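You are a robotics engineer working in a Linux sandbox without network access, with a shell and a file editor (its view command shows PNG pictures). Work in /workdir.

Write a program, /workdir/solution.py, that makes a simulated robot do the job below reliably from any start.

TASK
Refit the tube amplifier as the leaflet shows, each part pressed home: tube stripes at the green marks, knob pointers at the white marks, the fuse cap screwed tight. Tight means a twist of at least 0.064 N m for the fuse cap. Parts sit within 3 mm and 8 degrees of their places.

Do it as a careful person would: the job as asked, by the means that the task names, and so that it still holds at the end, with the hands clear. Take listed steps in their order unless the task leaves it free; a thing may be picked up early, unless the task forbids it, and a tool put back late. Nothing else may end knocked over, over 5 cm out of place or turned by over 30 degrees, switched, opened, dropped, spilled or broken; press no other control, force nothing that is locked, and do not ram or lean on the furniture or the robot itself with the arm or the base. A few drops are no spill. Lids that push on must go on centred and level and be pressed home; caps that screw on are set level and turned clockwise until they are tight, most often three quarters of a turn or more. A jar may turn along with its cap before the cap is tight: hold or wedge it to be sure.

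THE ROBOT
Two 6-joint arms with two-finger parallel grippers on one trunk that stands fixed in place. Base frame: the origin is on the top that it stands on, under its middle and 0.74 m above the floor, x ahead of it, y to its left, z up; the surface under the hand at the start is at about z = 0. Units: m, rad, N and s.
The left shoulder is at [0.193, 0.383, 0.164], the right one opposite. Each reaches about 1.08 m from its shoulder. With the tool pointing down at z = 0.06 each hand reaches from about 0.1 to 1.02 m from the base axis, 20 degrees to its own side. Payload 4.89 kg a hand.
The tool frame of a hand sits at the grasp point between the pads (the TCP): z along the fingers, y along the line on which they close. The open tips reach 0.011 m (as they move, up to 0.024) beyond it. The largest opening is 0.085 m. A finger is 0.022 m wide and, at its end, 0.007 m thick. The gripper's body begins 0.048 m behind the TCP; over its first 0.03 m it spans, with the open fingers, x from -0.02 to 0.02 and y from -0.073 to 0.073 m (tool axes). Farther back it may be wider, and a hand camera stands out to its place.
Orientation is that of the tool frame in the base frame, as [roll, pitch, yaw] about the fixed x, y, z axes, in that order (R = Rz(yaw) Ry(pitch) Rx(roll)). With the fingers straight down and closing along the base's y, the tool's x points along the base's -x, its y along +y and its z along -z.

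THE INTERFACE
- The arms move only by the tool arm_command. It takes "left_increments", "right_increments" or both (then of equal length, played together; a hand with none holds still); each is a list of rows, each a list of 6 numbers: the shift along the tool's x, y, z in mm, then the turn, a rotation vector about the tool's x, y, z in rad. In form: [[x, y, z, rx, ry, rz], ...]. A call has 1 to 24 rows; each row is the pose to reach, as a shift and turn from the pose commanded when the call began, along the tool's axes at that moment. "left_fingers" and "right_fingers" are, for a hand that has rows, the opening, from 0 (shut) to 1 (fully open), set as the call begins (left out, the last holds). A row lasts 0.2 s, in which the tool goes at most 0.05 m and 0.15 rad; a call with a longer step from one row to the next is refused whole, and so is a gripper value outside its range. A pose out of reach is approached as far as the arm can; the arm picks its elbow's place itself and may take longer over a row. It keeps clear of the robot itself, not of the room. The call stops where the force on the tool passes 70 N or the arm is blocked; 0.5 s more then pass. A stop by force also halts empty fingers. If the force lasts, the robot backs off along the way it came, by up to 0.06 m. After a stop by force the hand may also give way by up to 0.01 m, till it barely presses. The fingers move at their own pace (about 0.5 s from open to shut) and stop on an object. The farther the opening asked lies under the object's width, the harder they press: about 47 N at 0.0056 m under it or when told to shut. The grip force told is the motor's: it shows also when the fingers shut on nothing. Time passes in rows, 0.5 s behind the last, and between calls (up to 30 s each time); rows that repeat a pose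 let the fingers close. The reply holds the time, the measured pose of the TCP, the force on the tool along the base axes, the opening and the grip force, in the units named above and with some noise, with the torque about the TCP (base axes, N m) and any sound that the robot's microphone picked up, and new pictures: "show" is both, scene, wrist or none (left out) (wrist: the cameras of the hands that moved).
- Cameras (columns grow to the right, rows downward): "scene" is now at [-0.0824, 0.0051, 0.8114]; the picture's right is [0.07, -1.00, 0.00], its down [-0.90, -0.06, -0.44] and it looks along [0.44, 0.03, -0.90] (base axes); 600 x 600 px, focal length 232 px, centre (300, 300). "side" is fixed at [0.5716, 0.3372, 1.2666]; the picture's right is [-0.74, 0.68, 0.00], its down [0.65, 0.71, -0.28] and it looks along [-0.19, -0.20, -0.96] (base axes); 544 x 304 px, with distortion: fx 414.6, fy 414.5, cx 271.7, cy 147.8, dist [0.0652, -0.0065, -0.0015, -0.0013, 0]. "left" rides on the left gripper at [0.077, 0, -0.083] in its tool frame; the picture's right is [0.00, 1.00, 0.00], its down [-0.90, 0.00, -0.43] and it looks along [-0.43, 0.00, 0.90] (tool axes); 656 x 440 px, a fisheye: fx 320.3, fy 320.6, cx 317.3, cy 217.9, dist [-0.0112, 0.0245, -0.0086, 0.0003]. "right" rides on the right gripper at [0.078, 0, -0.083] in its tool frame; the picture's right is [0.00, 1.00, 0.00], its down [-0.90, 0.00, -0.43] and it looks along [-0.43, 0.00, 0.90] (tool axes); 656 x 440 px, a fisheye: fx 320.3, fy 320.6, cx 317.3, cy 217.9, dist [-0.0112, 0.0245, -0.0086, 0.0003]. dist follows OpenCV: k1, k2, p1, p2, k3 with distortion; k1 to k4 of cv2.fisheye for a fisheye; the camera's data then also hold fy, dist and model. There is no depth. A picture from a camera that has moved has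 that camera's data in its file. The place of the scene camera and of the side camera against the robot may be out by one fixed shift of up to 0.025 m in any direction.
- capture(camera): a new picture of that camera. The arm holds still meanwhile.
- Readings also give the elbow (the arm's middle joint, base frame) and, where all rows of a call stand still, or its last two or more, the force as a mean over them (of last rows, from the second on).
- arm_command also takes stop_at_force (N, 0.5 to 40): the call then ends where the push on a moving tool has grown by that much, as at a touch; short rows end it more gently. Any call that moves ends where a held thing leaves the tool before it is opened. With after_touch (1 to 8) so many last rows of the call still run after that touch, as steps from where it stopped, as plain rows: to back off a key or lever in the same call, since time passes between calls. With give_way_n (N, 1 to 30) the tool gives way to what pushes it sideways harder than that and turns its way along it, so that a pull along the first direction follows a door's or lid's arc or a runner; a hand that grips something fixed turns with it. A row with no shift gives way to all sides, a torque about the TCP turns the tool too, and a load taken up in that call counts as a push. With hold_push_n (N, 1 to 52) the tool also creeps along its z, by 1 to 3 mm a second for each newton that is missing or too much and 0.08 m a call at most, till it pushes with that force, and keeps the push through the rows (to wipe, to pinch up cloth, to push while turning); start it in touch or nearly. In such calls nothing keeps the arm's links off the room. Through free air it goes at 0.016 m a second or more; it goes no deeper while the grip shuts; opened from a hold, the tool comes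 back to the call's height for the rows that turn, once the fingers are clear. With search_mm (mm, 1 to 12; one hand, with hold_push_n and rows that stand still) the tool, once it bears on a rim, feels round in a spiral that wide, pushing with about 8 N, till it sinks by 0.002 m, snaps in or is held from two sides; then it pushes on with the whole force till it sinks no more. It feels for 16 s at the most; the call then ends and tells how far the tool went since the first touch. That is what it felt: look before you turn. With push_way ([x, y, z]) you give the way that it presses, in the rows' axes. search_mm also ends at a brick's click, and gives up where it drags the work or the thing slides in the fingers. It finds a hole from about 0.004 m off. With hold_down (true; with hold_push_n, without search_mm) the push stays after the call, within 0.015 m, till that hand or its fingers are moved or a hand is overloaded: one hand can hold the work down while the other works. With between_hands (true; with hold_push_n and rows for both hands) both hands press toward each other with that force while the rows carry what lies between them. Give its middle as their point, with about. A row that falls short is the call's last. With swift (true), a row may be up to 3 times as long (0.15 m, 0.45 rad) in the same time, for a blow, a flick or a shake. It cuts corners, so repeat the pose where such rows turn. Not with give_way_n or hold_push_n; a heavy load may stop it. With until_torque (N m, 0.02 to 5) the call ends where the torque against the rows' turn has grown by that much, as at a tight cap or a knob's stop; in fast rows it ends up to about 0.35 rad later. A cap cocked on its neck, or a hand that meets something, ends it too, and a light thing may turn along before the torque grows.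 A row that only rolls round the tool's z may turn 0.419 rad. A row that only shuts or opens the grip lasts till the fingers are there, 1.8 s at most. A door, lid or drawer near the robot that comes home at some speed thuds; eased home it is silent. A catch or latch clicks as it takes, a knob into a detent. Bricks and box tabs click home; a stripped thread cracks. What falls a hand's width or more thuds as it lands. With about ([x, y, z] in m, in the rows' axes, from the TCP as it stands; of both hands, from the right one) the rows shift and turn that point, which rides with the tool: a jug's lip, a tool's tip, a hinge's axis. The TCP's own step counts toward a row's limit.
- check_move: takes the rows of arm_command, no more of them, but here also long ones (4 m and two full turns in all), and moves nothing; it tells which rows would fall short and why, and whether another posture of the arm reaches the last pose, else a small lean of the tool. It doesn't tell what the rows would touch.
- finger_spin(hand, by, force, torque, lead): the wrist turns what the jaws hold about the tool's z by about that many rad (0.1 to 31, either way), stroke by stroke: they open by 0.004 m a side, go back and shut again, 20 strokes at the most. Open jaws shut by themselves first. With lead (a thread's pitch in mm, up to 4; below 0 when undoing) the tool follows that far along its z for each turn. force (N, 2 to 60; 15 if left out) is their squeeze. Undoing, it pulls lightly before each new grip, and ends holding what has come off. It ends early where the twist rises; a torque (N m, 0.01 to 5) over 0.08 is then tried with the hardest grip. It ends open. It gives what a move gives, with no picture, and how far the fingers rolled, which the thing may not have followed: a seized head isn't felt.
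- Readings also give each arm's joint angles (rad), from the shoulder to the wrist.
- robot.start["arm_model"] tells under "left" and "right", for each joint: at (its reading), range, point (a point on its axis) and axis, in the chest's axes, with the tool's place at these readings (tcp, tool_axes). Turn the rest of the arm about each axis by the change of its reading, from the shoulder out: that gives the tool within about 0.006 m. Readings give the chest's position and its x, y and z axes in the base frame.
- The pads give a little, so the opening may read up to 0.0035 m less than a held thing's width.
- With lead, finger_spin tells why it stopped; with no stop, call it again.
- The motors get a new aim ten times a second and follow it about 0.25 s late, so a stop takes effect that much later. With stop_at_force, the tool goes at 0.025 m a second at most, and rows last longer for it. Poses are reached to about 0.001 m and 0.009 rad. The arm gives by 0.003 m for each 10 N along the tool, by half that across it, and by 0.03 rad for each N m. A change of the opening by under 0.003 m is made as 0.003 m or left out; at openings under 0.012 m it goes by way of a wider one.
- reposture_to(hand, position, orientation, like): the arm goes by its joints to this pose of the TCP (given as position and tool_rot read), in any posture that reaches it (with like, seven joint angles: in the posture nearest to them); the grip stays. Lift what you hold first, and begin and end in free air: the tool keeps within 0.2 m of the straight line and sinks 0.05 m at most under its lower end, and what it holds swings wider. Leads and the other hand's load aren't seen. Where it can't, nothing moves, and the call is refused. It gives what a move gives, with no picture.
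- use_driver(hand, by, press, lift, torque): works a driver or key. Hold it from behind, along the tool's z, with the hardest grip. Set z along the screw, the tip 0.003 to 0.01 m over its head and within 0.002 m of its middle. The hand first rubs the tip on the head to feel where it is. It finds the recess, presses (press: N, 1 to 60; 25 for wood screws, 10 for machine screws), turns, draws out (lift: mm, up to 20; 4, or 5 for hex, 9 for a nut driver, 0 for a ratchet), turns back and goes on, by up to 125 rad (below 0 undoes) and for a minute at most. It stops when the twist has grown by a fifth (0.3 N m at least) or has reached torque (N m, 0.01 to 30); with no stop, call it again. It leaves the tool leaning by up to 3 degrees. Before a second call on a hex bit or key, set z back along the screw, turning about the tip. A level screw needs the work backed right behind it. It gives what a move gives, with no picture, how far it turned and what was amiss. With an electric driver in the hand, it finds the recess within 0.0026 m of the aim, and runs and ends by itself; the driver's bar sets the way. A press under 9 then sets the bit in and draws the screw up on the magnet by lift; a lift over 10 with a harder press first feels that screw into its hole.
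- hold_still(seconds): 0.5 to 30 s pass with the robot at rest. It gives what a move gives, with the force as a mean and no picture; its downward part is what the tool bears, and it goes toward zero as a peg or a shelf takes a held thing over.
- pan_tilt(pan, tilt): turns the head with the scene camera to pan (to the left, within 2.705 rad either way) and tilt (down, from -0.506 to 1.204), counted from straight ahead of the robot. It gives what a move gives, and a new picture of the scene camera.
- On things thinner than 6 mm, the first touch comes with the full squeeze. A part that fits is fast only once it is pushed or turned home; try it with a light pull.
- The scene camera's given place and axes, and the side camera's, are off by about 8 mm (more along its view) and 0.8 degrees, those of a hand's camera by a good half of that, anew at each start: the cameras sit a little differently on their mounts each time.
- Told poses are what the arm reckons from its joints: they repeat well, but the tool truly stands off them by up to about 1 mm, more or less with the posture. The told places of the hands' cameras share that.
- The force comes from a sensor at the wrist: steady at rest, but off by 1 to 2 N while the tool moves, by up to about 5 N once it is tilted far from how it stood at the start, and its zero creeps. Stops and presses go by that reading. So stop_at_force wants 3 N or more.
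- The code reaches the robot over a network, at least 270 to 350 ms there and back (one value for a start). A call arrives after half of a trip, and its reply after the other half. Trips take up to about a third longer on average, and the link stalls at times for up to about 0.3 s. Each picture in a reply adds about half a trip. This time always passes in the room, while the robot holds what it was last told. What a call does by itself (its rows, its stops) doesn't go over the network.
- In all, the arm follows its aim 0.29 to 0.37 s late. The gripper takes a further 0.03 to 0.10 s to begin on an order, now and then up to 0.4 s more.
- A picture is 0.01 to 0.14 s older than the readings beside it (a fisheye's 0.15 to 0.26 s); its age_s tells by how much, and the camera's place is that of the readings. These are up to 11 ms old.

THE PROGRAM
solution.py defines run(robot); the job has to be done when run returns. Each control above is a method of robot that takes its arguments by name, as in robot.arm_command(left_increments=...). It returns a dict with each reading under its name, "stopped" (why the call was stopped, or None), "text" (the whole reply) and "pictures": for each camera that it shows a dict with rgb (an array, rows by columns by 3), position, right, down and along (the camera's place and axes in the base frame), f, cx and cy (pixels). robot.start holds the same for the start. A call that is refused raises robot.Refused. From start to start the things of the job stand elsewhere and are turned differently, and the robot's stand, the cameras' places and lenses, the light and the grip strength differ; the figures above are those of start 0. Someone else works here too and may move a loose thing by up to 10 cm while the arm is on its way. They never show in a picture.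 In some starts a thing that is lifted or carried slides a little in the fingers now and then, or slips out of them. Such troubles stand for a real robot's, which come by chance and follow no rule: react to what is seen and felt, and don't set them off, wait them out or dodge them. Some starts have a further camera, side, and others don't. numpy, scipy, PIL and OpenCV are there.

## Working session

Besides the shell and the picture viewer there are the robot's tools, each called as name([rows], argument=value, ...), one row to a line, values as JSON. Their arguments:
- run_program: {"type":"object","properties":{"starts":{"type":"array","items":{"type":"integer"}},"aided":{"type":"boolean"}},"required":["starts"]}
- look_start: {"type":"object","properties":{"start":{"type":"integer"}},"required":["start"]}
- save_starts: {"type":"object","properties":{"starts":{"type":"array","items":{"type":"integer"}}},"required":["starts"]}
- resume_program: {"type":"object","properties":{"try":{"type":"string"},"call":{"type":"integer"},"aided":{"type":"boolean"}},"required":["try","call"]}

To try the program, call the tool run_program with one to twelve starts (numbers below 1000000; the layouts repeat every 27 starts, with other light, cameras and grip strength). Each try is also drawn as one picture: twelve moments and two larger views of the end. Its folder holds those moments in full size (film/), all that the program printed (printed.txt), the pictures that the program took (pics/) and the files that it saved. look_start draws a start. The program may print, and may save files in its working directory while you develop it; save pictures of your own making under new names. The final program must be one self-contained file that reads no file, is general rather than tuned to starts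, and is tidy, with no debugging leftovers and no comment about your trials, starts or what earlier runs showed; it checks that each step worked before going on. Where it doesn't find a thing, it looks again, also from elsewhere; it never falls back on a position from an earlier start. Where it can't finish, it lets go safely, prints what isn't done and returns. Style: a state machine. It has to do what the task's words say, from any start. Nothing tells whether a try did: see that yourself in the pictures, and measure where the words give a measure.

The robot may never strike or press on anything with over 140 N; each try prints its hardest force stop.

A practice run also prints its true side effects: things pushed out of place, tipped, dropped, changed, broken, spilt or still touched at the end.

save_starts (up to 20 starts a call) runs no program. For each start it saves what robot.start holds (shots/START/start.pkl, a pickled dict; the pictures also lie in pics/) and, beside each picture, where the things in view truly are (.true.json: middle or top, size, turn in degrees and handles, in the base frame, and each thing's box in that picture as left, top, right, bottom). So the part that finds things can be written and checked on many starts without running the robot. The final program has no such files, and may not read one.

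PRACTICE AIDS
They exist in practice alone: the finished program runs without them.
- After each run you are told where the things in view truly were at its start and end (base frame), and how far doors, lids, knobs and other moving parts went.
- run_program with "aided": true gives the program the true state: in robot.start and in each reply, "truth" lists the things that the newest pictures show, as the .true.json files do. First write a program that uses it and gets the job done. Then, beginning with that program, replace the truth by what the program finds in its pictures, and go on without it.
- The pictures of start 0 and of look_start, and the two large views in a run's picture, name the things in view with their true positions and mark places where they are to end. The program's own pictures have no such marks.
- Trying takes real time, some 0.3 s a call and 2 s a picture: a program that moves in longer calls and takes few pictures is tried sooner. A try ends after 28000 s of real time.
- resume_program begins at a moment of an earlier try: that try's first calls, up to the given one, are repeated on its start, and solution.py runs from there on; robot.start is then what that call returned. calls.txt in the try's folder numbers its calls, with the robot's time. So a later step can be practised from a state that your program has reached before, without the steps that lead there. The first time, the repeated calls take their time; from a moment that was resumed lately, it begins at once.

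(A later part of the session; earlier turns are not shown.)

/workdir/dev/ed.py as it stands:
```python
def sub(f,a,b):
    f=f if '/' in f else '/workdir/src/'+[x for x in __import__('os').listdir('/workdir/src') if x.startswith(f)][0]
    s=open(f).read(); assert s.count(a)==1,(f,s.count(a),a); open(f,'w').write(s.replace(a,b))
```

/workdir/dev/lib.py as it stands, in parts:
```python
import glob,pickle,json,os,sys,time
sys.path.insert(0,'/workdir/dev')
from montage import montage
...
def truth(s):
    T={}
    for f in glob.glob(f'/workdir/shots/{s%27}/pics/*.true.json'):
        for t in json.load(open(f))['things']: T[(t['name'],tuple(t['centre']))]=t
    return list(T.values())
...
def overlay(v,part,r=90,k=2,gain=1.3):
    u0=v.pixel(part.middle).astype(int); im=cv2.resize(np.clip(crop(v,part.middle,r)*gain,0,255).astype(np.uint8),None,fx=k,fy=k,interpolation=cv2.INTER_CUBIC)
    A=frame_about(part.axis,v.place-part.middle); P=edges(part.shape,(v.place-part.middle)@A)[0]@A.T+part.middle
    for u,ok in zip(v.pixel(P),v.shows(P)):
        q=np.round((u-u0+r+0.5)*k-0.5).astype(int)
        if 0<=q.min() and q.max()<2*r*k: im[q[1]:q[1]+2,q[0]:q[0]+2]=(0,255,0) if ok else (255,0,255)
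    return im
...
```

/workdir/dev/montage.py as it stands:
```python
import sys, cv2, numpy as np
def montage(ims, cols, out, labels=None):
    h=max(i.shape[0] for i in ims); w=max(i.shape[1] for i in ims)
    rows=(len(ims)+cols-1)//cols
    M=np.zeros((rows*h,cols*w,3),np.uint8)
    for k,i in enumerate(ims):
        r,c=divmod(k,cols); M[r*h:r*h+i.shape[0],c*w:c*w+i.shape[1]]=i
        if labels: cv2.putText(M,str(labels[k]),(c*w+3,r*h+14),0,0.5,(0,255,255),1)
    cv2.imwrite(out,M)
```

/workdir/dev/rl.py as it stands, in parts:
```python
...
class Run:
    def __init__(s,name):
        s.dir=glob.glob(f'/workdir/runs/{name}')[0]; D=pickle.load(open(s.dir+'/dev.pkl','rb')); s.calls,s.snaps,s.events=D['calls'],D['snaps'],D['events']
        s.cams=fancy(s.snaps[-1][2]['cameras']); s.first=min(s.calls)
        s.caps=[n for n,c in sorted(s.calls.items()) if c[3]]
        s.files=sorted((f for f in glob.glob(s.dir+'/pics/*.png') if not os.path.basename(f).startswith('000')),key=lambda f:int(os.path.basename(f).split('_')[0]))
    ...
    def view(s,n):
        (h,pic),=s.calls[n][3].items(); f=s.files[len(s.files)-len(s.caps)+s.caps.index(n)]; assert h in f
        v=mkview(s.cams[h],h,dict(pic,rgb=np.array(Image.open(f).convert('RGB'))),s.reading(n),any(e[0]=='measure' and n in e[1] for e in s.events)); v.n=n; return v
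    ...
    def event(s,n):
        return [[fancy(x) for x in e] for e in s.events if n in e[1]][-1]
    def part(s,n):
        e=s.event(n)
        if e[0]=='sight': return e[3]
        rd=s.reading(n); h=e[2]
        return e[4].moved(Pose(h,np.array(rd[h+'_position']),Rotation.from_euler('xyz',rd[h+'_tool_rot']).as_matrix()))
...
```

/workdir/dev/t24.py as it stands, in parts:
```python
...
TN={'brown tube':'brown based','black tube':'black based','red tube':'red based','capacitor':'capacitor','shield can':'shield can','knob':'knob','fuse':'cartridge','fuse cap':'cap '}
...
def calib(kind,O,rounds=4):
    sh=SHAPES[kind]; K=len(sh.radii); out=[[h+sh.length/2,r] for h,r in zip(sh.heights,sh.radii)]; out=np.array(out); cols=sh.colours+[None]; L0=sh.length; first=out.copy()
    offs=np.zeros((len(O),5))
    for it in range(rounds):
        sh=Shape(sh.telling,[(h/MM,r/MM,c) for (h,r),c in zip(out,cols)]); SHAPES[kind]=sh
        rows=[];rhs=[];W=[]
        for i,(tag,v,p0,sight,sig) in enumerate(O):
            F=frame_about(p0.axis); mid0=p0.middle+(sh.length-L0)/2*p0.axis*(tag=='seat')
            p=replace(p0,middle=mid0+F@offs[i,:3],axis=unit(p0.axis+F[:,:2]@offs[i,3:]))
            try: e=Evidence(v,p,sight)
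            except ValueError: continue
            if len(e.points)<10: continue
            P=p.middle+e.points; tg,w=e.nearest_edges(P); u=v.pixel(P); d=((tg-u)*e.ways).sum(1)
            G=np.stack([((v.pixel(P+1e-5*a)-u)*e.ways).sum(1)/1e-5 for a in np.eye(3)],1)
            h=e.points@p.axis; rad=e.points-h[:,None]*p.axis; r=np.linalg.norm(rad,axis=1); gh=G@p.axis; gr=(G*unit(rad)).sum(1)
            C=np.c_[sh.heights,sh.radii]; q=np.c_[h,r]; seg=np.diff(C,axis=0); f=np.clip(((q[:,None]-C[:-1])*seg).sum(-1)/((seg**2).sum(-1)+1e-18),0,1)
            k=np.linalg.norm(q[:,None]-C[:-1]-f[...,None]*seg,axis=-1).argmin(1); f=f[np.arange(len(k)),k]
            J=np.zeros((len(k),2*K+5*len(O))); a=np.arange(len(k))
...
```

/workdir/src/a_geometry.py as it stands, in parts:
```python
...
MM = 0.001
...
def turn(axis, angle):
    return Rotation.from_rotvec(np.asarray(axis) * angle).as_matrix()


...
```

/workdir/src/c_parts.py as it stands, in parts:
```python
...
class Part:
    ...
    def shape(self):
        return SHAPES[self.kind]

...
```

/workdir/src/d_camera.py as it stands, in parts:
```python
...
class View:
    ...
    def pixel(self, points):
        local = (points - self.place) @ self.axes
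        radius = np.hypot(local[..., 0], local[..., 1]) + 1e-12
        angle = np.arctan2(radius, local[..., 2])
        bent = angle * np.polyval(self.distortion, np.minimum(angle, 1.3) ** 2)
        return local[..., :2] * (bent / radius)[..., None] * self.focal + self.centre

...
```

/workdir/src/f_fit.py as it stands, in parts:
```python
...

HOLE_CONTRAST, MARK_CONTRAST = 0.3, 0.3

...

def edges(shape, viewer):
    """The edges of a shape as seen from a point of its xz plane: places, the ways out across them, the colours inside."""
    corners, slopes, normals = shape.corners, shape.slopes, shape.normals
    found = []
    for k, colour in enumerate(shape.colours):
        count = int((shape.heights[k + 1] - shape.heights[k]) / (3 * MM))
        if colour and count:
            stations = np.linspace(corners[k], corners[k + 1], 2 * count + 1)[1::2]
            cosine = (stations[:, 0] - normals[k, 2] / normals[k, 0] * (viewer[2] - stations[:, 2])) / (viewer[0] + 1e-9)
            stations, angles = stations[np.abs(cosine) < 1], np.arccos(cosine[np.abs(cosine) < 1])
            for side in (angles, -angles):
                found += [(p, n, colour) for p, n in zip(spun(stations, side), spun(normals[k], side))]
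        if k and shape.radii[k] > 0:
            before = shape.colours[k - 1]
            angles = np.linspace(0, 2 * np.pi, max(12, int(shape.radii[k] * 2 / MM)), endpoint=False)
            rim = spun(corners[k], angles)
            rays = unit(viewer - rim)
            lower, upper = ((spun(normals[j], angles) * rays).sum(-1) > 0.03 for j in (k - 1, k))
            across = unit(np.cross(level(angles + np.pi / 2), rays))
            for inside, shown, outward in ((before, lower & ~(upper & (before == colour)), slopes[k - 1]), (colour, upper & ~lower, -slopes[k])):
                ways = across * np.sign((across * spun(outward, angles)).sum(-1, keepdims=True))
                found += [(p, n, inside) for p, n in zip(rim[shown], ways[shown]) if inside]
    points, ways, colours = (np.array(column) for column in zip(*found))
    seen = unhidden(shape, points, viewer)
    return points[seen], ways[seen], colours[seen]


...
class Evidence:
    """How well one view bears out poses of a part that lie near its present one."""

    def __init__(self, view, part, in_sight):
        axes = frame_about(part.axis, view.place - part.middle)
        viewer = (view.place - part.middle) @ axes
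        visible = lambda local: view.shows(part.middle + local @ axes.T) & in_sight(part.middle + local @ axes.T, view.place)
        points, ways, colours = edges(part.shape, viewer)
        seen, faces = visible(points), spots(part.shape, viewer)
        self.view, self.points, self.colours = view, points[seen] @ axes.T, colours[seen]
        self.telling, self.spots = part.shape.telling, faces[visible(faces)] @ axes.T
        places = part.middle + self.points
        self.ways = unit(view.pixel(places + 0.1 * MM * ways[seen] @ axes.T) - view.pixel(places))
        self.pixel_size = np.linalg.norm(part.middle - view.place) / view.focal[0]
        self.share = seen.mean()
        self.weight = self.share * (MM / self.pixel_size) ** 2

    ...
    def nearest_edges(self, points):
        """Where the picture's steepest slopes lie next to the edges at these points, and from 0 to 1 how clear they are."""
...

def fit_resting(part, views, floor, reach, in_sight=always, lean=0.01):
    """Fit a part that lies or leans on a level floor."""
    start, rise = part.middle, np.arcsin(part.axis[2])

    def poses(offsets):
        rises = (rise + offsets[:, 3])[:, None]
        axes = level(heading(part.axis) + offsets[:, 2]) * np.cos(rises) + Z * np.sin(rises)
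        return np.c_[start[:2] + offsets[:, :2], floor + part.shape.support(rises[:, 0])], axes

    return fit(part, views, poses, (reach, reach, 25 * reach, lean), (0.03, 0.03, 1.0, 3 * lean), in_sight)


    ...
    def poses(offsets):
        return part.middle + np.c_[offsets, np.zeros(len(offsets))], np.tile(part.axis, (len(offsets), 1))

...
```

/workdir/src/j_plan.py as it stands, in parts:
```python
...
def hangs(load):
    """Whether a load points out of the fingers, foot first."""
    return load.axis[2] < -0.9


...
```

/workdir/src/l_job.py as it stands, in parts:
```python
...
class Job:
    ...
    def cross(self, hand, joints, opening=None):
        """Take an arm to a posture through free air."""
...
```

View /workdir/v/a.png

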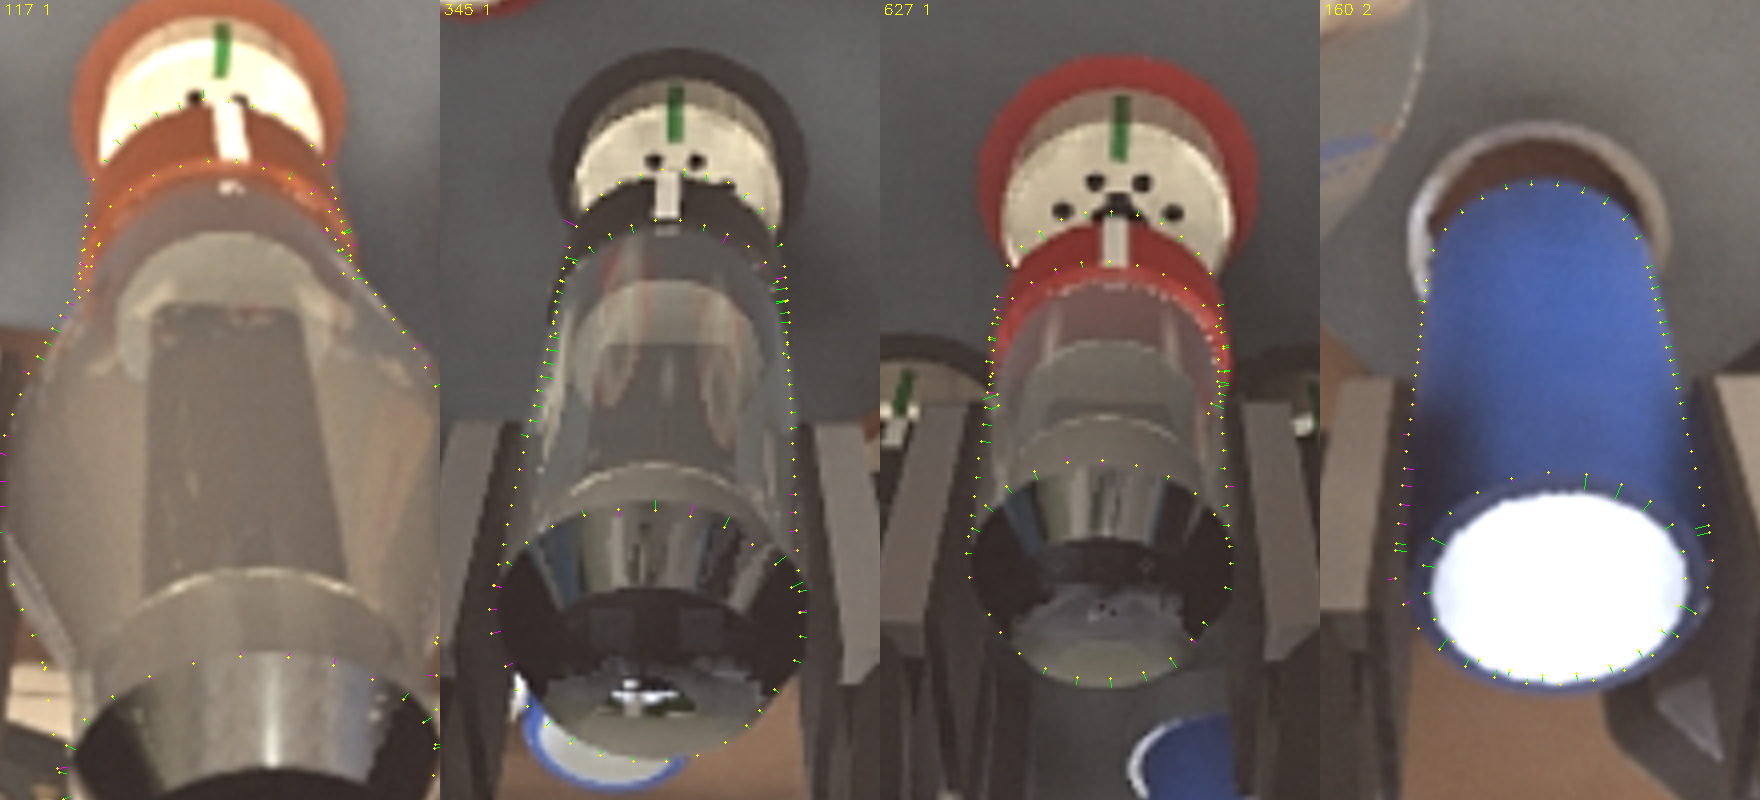

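```bash
cd /workdir && cat > /tmp/e.py <<'EOF'
import sys; sys.path.insert(0,'/workdir/dev')
from ed import sub
sub('f','''def edges(shape, viewer):
    """The edges of a shape as seen from a point of its xz plane: places, the ways out across them, the colours inside."""''',
'''def edges(shape, viewer, crisp):
    """The edges of a shape as seen from a point of its xz plane: places, the ways out across them, the colours inside.

    The crisp ones leave out the glass, and follow the rims more closely."""''')
sub('f','''        if colour and count:
''','''        if colour and count and not (crisp and colour == "glass"):
''')
sub('f','max(12, int(shape.radii[k] * 2 / MM))','max(12, int(shape.radii[k] * (6 if crisp else 2) / MM))')
sub('f','''    def __init__(self, view, part, in_sight):''','''    def __init__(self, view, part, in_sight, crisp=False):''')
sub('f','edges(part.shape, viewer)','edges(part.shape, viewer, crisp)')
sub('f','''def fit_resting(part''','''def polish(part, views, poses, doubt, in_sight=always):
    """A fitted part, moved by the offsets of poses till its edges lie on those of the pictures to a fraction of a pixel.

    The offsets start at zero, and are doubted as they grow beyond the given sizes."""
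    def places(offsets):
        middles, axes = poses(offsets[None])
        return [middles[0] + e.points @ turn(np.cross(axes[0], part.axis), 1.0) for e in evidence]

    def errors(offsets):
        misses = np.concatenate([((e.view.pixel(points) - pixels) * e.ways).sum(1) for e, points, pixels in zip(evidence, places(offsets), found)])
        return np.r_[np.sign(misses) * np.sqrt(EDGE_WEIGHT * np.concatenate(clear) * np.log1p((misses / 0.5) ** 2)), offsets / doubt]

    offsets = np.zeros(len(doubt))
    evidence = [e for e in (Evidence(view, part, in_sight, crisp=True) for view in views) if e.share > 0.2]
    for _ in range(3 if evidence else 0):
        found, clear = zip(*[e.nearest_edges(points) for e, points in zip(evidence, places(offsets))])
        offsets = least_squares(errors, offsets, x_scale=doubt, max_nfev=8).x
    middles, axes = poses(offsets[None])
    return replace(part, middle=middles[0], axis=axes[0])


def fit_resting(part''')
sub('f','HOLE_CONTRAST, MARK_CONTRAST = 0.3, 0.3','HOLE_CONTRAST, MARK_CONTRAST, EDGE_WEIGHT = 0.3, 0.3, 0.3')
sub('/workdir/dev/lib.py',"(v.place-part.middle)@A)[0]","(v.place-part.middle)@A,False)[0]")
sub('/workdir/dev/t24.py',"Evidence(v,p,sight)","Evidence(v,p,sight,True)")
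EOF
python /tmp/e.py; cd dev; python -u -W ignore t24.py 018_start1,018_start5,018_start0,018_start7 | grep -v '^  '
cat > t26.py <<'EOF'
from rl import *
from t24 import TN
import lib
# held fits from the truth + noise, scored against the truth
def cases(runs):
    C=[]
    for run in runs:
        R=Run(run); seen={}
        for e in R.events:
            if e[0]!='measure' or len(e[1])>1: continue
            n=e[1][0]; p=R.part(n); T=[t for t in R.truth(n) if TN[p.kind] in t['name']+' ' and np.linalg.norm(t['centre']-p.middle)<0.007]
            if not T or p.axis[2]<0.6 or not hangs(R.event(n)[4]) or T[0]['tilt']>90: continue
            seen[p.kind]=seen.get(p.kind,0)+1
            if seen[p.kind]<=8: C.append((run,n,R.view(n),p,T[0]))
    return C
def held(part,tool):
    return lambda o:(part.middle + o[:, :3] @ tool.T, Rotation.from_rotvec(o[:, 3:] @ tool.T[:2]).apply(part.axis))
if __name__=='__main__':
    C=cases(sys.argv[1].split(',')); E={}
    for run,n,v,p,t in C:
        q=p
        for _ in range(2): q=polish(q,[v],held(q,v.tool),np.array([3,1,3,20,50])*MM)
        tl=lambda x:np.degrees(np.arccos(min(1,x.axis[2])))-t['tilt']
        E.setdefault(p.kind,[]).append(np.r_[(p.middle-t['centre'])@v.tool*1000,tl(p),(q.middle-t['centre'])@v.tool*1000,tl(q)])
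    for k,e in E.items(): print(f'{k:11s}{len(e):3d}',np.mean(e,0).round(1),np.std(e,0).round(1))
EOF
python t26.py 018_start1,018_start5,018_start0,018_start7,018_start3,018_start9
```

```text
black tube 64 res 0.56 (0.0,0.0) (0.0,4.0) (2.0,10.0) (14.0,10.0) (14.0,15.5) (29.5,15.1) (31.8,15.4) (87.8,14.7) (94.9,11.1) (97.0,5.3) (97.0,0.0)
brown tube 100 res 0.82 (0.0,0.0) (0.0,4.0) (2.0,10.0) (14.0,10.0) (14.0,16.7) (33.7,16.1) (34.3,15.8) (65.6,20.8) (75.4,21.9) (93.3,15.9) (107.9,13.5) (114.9,10.1) (116.2,5.0) (116.2,-0.0)
red tube 62 res 0.77 (0.0,0.0) (0.0,4.0) (2.0,10.0) (14.0,10.0) (14.0,14.4) (27.3,14.4) (28.6,14.1) (63.7,12.7) (69.6,9.9) (71.0,4.5) (71.0,0.0)
capacitor 75 res 0.95 (0.0,0.0) (0.0,13.0) (2.5,14.9) (59.2,14.3) (60.0,13.4) (61.0,11.5) (61.0,0.0)
fuse 3 res 0.83 (0.0,0.0) (0.0,2.6) (32.0,2.7) (32.0,0.0)
shield can 41 res 0.40 (0.0,0.0) (0.0,18.2) (0.0,19.1) (71.4,19.1) (81.7,17.0) (81.7,7.8) (81.7,0.0)
fuse cap 13 res 0.92 (-0.0,0.0) (0.0,10.7) (27.0,9.9) (27.0,5.0) (27.0,-0.0)
knob 25 res 0.62 (-0.0,0.0) (0.0,14.1) (2.1,15.0) (4.8,11.4) (18.6,10.7) (18.6,0.0)
brown tube  20 [-1.   0.1 -0.2  0.  -0.5  0.4  0.7  0.1] [1.1 0.6 1.7 1.1 0.9 0.5 0.8 0.5]
capacitor   21 [ 1.1  0.3 -0.3  0.3 -0.6  0.3  1.4 -0.2] [0.8 0.4 2.2 3.3 1.6 0.5 0.7 1.8]
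black tube  16 [ 0.1  0.2 -2.1 -1.4  0.4  0.3 -1.1 -1. ] [1.1 0.4 0.9 2.  1.3 0.3 2.  1.8]
red tube    16 [-0.3  0.4 -1.7 -0.4 -0.   0.4 -0.7  0.2] [0.7 0.5 1.1 1.  0.5 0.5 0.4 0.4]
shield can   8 [ 0.6  0.3 -0.5 -0.1  0.   0.4 -0.5 -0. ] [1.1 0.2 1.4 1.9 0.4 0.2 0.3 0.4]
fuse         2 [-2.5 -0.2  0.8  0.7 -2.6  0.4  0.2  1. ] [0.3 0.3 0.2 7.4 0.3 0.3 0.  5.8]
knob         8 [-0.1  0.5 -0.5  1.2  0.   0.6 -0.6  1.8] [1.  0.5 1.1 1.2 0.9 0.5 1.2 1.3]
```

```bash
cd /workdir; ls; wc -l src/*
```

```text
__pycache__
bak
dev
pics
runs
shots
solution.py
src
start0
v
   145 src/a_geometry.py
   147 src/b_solids.py
   104 src/c_parts.py
   148 src/d_camera.py
   116 src/e_amp.py
   272 src/f_fit.py
   118 src/g_find.py
   145 src/h_bench.py
    91 src/i_room.py
   276 src/j_plan.py
   129 src/k_arms.py
   424 src/l_job.py
  2115 total
```

```bash
cd /workdir; cat src/a_geometry.py src/b_solids.py src/c_parts.py
```

```text
"""Refit the tube amplifier in the order of its leaflet.

The hand cameras are calibrated on the amplifier's sockets and survey the table.  A state machine then
takes each part in turn: it looks at it from close by, grips it, passes a lying part to the other hand
so that it hangs upright, measures how it sits in the fingers, presses it home and checks the result.
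All lengths are in metres and all angles in radians, in the base frame unless said otherwise.
"""
from dataclasses import dataclass, field, replace
from enum import Enum, auto
from functools import cached_property, lru_cache
from itertools import product

import cv2
import numpy as np
from scipy import ndimage
from scipy.optimize import least_squares
from scipy.spatial.transform import Rotation

MM = 0.001
X, Y, Z = np.eye(3)
DOWN = np.diag([-1.0, 1.0, -1.0])
HANDS = ("left", "right")


# ---------------------------------------------------------------- geometry

def turn(axis, angle):
    return Rotation.from_rotvec(np.asarray(axis) * angle).as_matrix()


def rotvec(matrix):
    return Rotation.from_matrix(matrix).as_rotvec()


def unit(vector):
    return vector / np.linalg.norm(vector, axis=-1, keepdims=True)


def wrap(angle):
    return (angle + np.pi) % (2 * np.pi) - np.pi


def level(angle):
    """The level unit vector(s) with this heading."""
    return np.stack([np.cos(angle), np.sin(angle), np.zeros_like(angle)], -1)


def heading(vector):
    return np.arctan2(vector[..., 1], vector[..., 0])


def at_height(point, z):
    return np.array([point[0], point[1], z])


def gap(a, b):
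    """The distance of two points, seen from above."""
    return np.hypot(a[0] - b[0], a[1] - b[1])


def facing(angle, tilt=0.0):
    """Fingers down and the camera looking toward this heading; a positive tilt makes it look steeper."""
    return turn(Z, angle) @ turn(Y, tilt) @ DOWN


def frame_about(axis, toward=X):
    """Axes whose z is this axis and whose x leans toward the given direction."""
    z = unit(axis)
    y = unit(np.cross(z, toward + 1e-4 * Y))
    return np.stack([np.cross(y, z), y, z], -1)


def grid(middle, across, along, half_across, half_along, step):
    """The points of a plane, one per pixel: columns run across, rows along."""
    a = np.arange(-round(half_across / step), round(half_across / step) + 1) * step
    b = np.arange(-round(half_along / step), round(half_along / step) + 1) * step
    return middle + a[None, :, None] * across + b[:, None, None] * along


def peak(values):
    """The index of the largest value, refined by a parabola along each axis, and that value."""
    index = np.array(np.unravel_index(np.argmax(values), values.shape))
    fine = index.astype(float)
    top = values[tuple(index)]
    for axis, step in enumerate(np.eye(values.ndim, dtype=int)):
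        if 0 < index[axis] < values.shape[axis] - 1:
            before, after = values[tuple(index - step)], values[tuple(index + step)]
            fine[axis] += 0.5 * (before - after) / min(before - 2 * top + after, -1e-12)
    return fine, float(top)


# ---------------------------------------------------------------- the arms

SHOULDER = np.array([0.06, -0.42, 0.164])
UPPER_ARM, FOREARM, WRIST_SIDE, WRIST_LINK, WRIST_TO_TCP = 0.425, 0.392, 0.134, 0.1, 0.242
JOINT_RANGE = np.array([[-2.9, 2.9], [-1.6, 1.9], [0.25, 2.72], [-1.1, 4.7], [0.35, 2.79], [-3.02, 3.02]])
MIRROR = {"right": np.array([1.0, 1.0, 1.0]), "left": np.array([1.0, -1.0, 1.0])}


def other(hand):
    return "left" if hand == "right" else "right"


def forward(hand, joints):
    """For rows of joint angles: the TCPs, the tool axes and the links as (start, end, radius)."""
    q = np.atleast_2d(joints).T[:, :, None]
    out, side = level(q[0, :, 0]), level(q[0, :, 0] + np.pi / 2)
    elbow = SHOULDER + UPPER_ARM * (np.sin(q[1]) * out + np.cos(q[1]) * Z)
    wrist = elbow + FOREARM * (np.sin(q[1] + q[2]) * out + np.cos(q[1] + q[2]) * Z)
    pitch = q[1] + q[2] - q[3]
    link = np.cos(pitch) * out - np.sin(pitch) * Z
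    z = np.cos(q[4]) * side - np.sin(q[4]) * (np.cos(pitch) * Z + np.sin(pitch) * out)
    x = -np.cos(q[5]) * link - np.sin(q[5]) * np.cross(z, link)
    bend = wrist + WRIST_SIDE * side
    last = bend + WRIST_LINK * link
    lump = SHOULDER + 0.138 * side
    links = [(lump, elbow + 0.138 * side, 0.058), (elbow + 0.14 * side, elbow, 0.062), (elbow, wrist, 0.046),
             (wrist, bend, 0.046), (bend - 0.015 * link, last, 0.046), (last - 0.015 * z, last + 0.125 * z, 0.044),
             (SHOULDER + 0 * side, lump, 0.068), (SHOULDER + 0 * side, SHOULDER - 0.15 * Z + 0 * side, 0.07)]
    m = MIRROR[hand]
    axes = np.stack([x, np.cross(z, x), z], -1) * np.outer(m, m)
    return (last + WRIST_TO_TCP * z) * m, axes, [(a * m, b * m, r) for a, b, r in links]


def inverse(hand, position, axes):
    """The joint angles, elbow up, that give this tool pose, or None."""
    m = MIRROR[hand]
    x, _, z = (axes * np.outer(m, m)).T
    last = position * m - WRIST_TO_TCP * z - SHOULDER
    distance = np.hypot(last[0], last[1])
    if distance < WRIST_SIDE + 0.02:
        return None
    pan = heading(last) - np.arcsin(WRIST_SIDE / distance)
    out, side = level(pan), level(pan + np.pi / 2)
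    pitch = np.arctan2(-z @ out, -z[2])
    link = np.cos(pitch) * out - np.sin(pitch) * Z
    wrist = last - WRIST_LINK * link
    cosine = ((wrist @ out) ** 2 + wrist[2] ** 2 - UPPER_ARM ** 2 - FOREARM ** 2) / (2 * UPPER_ARM * FOREARM)
    if abs(cosine) > 1:
        return None
    elbow = np.arccos(cosine)
    lift = np.arctan2(wrist @ out, wrist[2]) - np.arctan2(FOREARM * np.sin(elbow), UPPER_ARM + FOREARM * cosine)
    joints = np.array([pan, lift, elbow, lift + elbow - pitch, np.arccos(np.clip(z @ side, -1, 1)),
                       np.arctan2(-x @ np.cross(z, link), -x @ link)])
    return joints if np.all((joints >= JOINT_RANGE[:, 0]) & (joints <= JOINT_RANGE[:, 1])) else None


# ---------------------------------------------------------------- solids

@dataclass
class Frame:
    """Where a thing stands on the table: its origin and its heading."""
    origin: np.ndarray
    angle: float

    def __call__(self, local):
        return self.origin + np.asarray(local, float) @ turn(Z, self.angle).T

    def local(self, points):
        return (points - self.origin) @ turn(Z, self.angle)

    def box(self, low, high):
        """The box between two corners that are given in this frame, in mm."""
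        low, high = np.array(low) * MM, np.array(high) * MM
        return Box(self((low + high) / 2), turn(Z, self.angle), np.abs(high - low) / 2)


@dataclass
class Box:
    middle: np.ndarray
    axes: np.ndarray
    half: np.ndarray

    def distance(self, points):
        beyond = np.abs((points - self.middle) @ self.axes) - self.half
        return np.linalg.norm(np.maximum(beyond, 0), axis=-1) + np.minimum(beyond.max(-1), 0)

    def skin(self):
        corners = np.stack(np.meshgrid(*[np.linspace(-1, 1, 5)] * 3), -1).reshape(-1, 3)
        return self.middle + (corners * self.half) @ self.axes.T


@dataclass
class Cylinder:
    start: np.ndarray
    end: np.ndarray
    radius: float

    def distance(self, points):
        axis, offset = unit(self.end - self.start), points - (self.start + self.end) / 2
        along = offset @ axis
        out = np.linalg.norm(offset - along[..., None] * axis, axis=-1) - self.radius
        past = np.abs(along) - np.linalg.norm(self.end - self.start) / 2
        return np.hypot(np.maximum(out, 0), np.maximum(past, 0)) + np.minimum(np.maximum(out, past), 0)

    def skin(self, rings=6):
        circle = level(np.linspace(0, 2 * np.pi, 12, endpoint=False)) @ frame_about(self.end - self.start).T
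        return (np.linspace(self.start, self.end, rings)[:, None] + self.radius * circle).reshape(-1, 3)


def link_solids(hand, joints):
    """The links of an arm as cylinders that reach over their joints."""
    links = [(a[0], b[0], radius, unit(b[0] - a[0]) * radius) for a, b, radius in forward(hand, joints)[2]]
    return [Cylinder(a - over, b + over, radius) for a, b, radius, over in links]


POST = [Cylinder(-0.01 * Z, 0.03 * Z, 0.055), Cylinder(np.array([0, 0, 0.0]), np.array([-0.08, 0, 0.9]), 0.04)]
WIDEST = 0.085


def finger_reach(width):
    """How far the finger tips reach beyond the TCP at this opening."""
    return np.interp(width, [0.0, 0.02, 0.04, 0.06, 0.085], [0.0235, 0.0235, 0.0225, 0.019, 0.011])


def hand_blocks(width):
    """The gripper as flat blocks in tool axes: for each the corners (y, z) of its side and its range of x, in mm."""
    inner, tip = width / 2 / MM, finger_reach(width) / MM
    finger = [([(inner, tip), (inner + 7, tip), (inner + 7, tip - 5), (inner, tip - 5)], (-11, 11)),
              ([(inner, tip - 5), (inner + 13, tip - 6), (inner + 16, tip - 36), (inner, tip - 38)], (-11, 11)),
              ([(inner + 4, tip - 38), (inner + 24, tip - 37), (inner + 31, tip - 46), (inner + 4, tip - 52)], (-19, 19)),
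              ([(inner + 4, tip - 52), (inner + 31, tip - 46), (71, -72), (20, -62)], (-19, 19)),
              ([(20, -62), (71, -72), (71, -92), (20, -92)], (-20, 20))]
    mirrored = [([(-y, z) for y, z in corners], span) for corners, span in finger]
    body = [([(-25, -48), (25, -48), (25, -80), (-25, -80)], (-20, 20)),
            ([(-39, -80), (39, -80), (39, -130), (-39, -130)], (-30, 39)),
            ([(-18, -81), (18, -81), (18, -125), (-18, -125)], (-57, -30)),
            ([(-24, -80), (24, -80), (24, -125), (-24, -125)], (39, 102))]
    return finger + mirrored + body


def block_points(corners, span, pitch):
    """Points on the faces of a block, about a pitch apart."""
    a, b, c, d = np.array(corners, float)
    count = lambda *lengths: int(np.ceil(max(lengths) / pitch)) + 1
    u = np.linspace(0, 1, count(np.linalg.norm(b - a), np.linalg.norm(c - d)))[:, None, None]
    v = np.linspace(0, 1, count(np.linalg.norm(d - a), np.linalg.norm(c - b)))[None, :, None]
    side = (a + u * (b - a)) * (1 - v) + (d + u * (c - d)) * v
    rim = np.vstack([side[0], side[-1], side[1:-1, 0], side[1:-1, -1]])
    return np.array([(x, y, z) for x in np.linspace(*span, count(span[1] - span[0]))
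                     for y, z in (side.reshape(-1, 2) if x in span else rim)]) * MM


@lru_cache(maxsize=None)
def hand_points(width_mm, pitch):
    return np.vstack([block_points(corners, span, pitch) for corners, span in hand_blocks(width_mm * MM)])


@dataclass(frozen=True, eq=False)
class Pose:
    """A hand's TCP, its tool axes and the opening of its fingers."""
    hand: str
    position: np.ndarray
    axes: np.ndarray
    opening: float = WIDEST

    def __call__(self, local):
        return self.position + local @ self.axes.T

    def shifted(self, offset):
        return replace(self, position=self.position + offset)

    def backed(self, distance):
        return self.shifted(-distance * self.axes[:, 2])

    def rolled(self, angle):
        return replace(self, axes=self.axes @ turn(Z, angle))

    def opened(self, spare):
        return replace(self, opening=min(self.opening + spare, WIDEST))

    @cached_property
    def joints(self):
        return inverse(self.hand, self.position, self.axes)

    def points(self, pitch):
        return self(hand_points(round(self.opening / MM), pitch))

    def bodies(self):
        """Points on each block of the gripper: ten of the fingers, the palm, and those behind it."""
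        return [self(block_points(*block, 12)) for block in hand_blocks(self.opening)]

    def boxes(self):
        """The gripper as a few boxes."""
        tip, side = finger_reach(self.opening) / MM, self.opening / 2 / MM
        blocks = np.array([[(-11, -side - 16, -16), (11, side + 16, tip)], [(-19, -side - 31, -45), (19, side + 31, tip - 37)],
                           [(-20, -71, -92), (20, 71, -45)], [(-57, -39, -130), (102, 39, -80)]]) * MM
        return [Box(self((low + high) / 2), self.axes, (high - low) / 2) for low, high in blocks]


def poses_at(hand, joints, opening=WIDEST):
    return [Pose(hand, tcp, axes, opening) for tcp, axes in zip(*forward(hand, joints)[:2])]


# ---------------------------------------------------------------- the parts

class Shape:
    """A body of revolution with a colour that tells it from the others.

    Its outline runs from foot to top as (height, radius, colour from there on), in mm."""

    def __init__(self, telling, outline):
        self.telling = telling
        self.length = outline[-1][0] * MM
        self.heights = np.array([row[0] for row in outline]) * MM - self.length / 2
        self.radii = np.array([row[1] for row in outline]) * MM
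        self.colours = [row[2] for row in outline[:-1]]
        self.radius = self.radii.max()
        self.corners = np.stack([self.radii, 0 * self.radii, self.heights], -1)
        self.slopes = unit(np.diff(self.corners, axis=0))
        self.normals = np.cross(Y, self.slopes)

    def radius_at(self, height):
        return np.interp(height, self.heights, self.radii, left=0.0, right=0.0)

    def support(self, rise):
        """The height of the middle over what the part rests on, when its axis rises by this angle."""
        rise = np.asarray(rise)[..., None]
        return (self.radii * np.abs(np.cos(rise)) - self.heights * np.sin(rise)).max(-1)

    @property
    def resting_rise(self):
        rises = np.radians(np.arange(-10, 10, 0.25))
        return rises[np.argmin(self.support(rises))]


def tube(colour, base, glass, dome):
    pins = [(0, 0, None), (0, 4, None), (2, 10, None), (14, 10, colour), (14, base[1], colour)]
    return Shape(colour, pins + [(*corner, "glass") for corner in [base] + glass] + [(*corner, "dome") for corner in dome] + [(dome[-1][0], 0, None)])


SHAPES = {
    "brown tube": tube("brown", (34, 16.4), [(35.3, 15.2), (66, 20.8), (76.5, 21.9), (94, 15.9)], [(107.9, 13.6), (115, 10.3), (117, 5)]),
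    "black tube": tube("black", (30.5, 15.5), [(32, 15.1)], [(87.9, 14.7), (94.8, 11.2), (97.3, 5)]),
    "red tube": tube("red", (27.4, 14.3), [(28.6, 13.5)], [(63.6, 12.7), (69.4, 9.9), (71.3, 4.5)]),
    "capacitor": Shape("blue", [(0, 0, "blue"), (0, 13.4, "blue"), (1, 14.4, "blue"), (59, 14.4, "blue"), (60, 13.4, "blue"), (60.4, 11.8, None), (60.4, 0, None)]),
    "shield can": Shape("metal", [(0, 0, None), (0, 18.2, "metal"), (0, 19, "metal"), (76, 19, "metal"), (81.6, 17, "lid"), (81.6, 7.8, None), (81.6, 0, None)]),
    "fuse": Shape("metal", [(0, 0, "metal"), (0, 3.0, "metal"), (32, 3.0, "metal"), (32, 0, None)]),
    "fuse cap": Shape("red", [(0, 0, "black"), (0, 10.4, "black"), (26.3, 10.4, "black"), (26.3, 5, "red"), (26.3, 0, None)]),
    "knob": Shape("cream", [(0, 0, "cream"), (0, 14.1, "cream"), (2, 14.1, "cream"), (3.5, 11.2, "cream"), (18.6, 10.7, "cream"), (18.6, 0, None)]),
}


@dataclass(eq=False)
class Part:
    """A part with its middle and its axis from foot to top.

    mark is the way that its stripe or pointer faces, once seen; blank lists the ways in which it was not found."""
    kind: str
    middle: np.ndarray
    axis: np.ndarray
    mark: np.ndarray = None
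    blank: np.ndarray = field(default_factory=lambda: np.zeros((0, 3)))
    score: float = 0.0

    @property
    def shape(self):
        return SHAPES[self.kind]

    def at(self, height):
        """The point of the axis at this height over the foot."""
        return self.middle + (height - self.shape.length / 2) * self.axis

    @property
    def is_upright(self):
        return self.axis[2] > 0.95

    @property
    def marked_side(self):
        """The way that the mark faces, or else the side that has been looked at least."""
        if self.mark is not None:
            return self.mark
        sides = level(np.radians(np.arange(0, 360, 10))) @ frame_about(self.axis).T
        return sides[np.exp(5 * sides @ self.blank.T).sum(1).argmin()]

    def moved(self, pose):
        """The part in the base frame, when it is given in the frame of a tool with this pose."""
        return replace(self, middle=pose(self.middle), axis=pose.axes @ self.axis, blank=self.blank @ pose.axes.T,
                       mark=None if self.mark is None else pose.axes @ self.mark)

    def relative(self, pose):
        """The part in the frame of a tool with this pose."""
        return self.moved(Pose(pose.hand, -pose.axes.T @ pose.position, pose.axes.T))

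    def solids(self):
        s = self.shape
        return [Cylinder(self.middle + a * self.axis, self.middle + b * self.axis, max(r, t))
                for a, b, r, t in zip(s.heights, s.heights[1:], s.radii, s.radii[1:]) if b - a > 2.5 * MM]


def grip_width(load):
    """How wide the pads stand when they hold a part that lies so in the tool's frame."""
    heights = np.linspace(-0.5, 0.5, 60) * load.shape.length
    x, _, z = (load.middle + heights[:, None] * load.axis).T
    outside = np.maximum(np.abs(x) - 11 * MM, np.abs(z - 4.5 * MM) - 18 * MM)
    return 2 * load.shape.radius_at(heights[outside <= max(outside.min(), 0)]).max()
```

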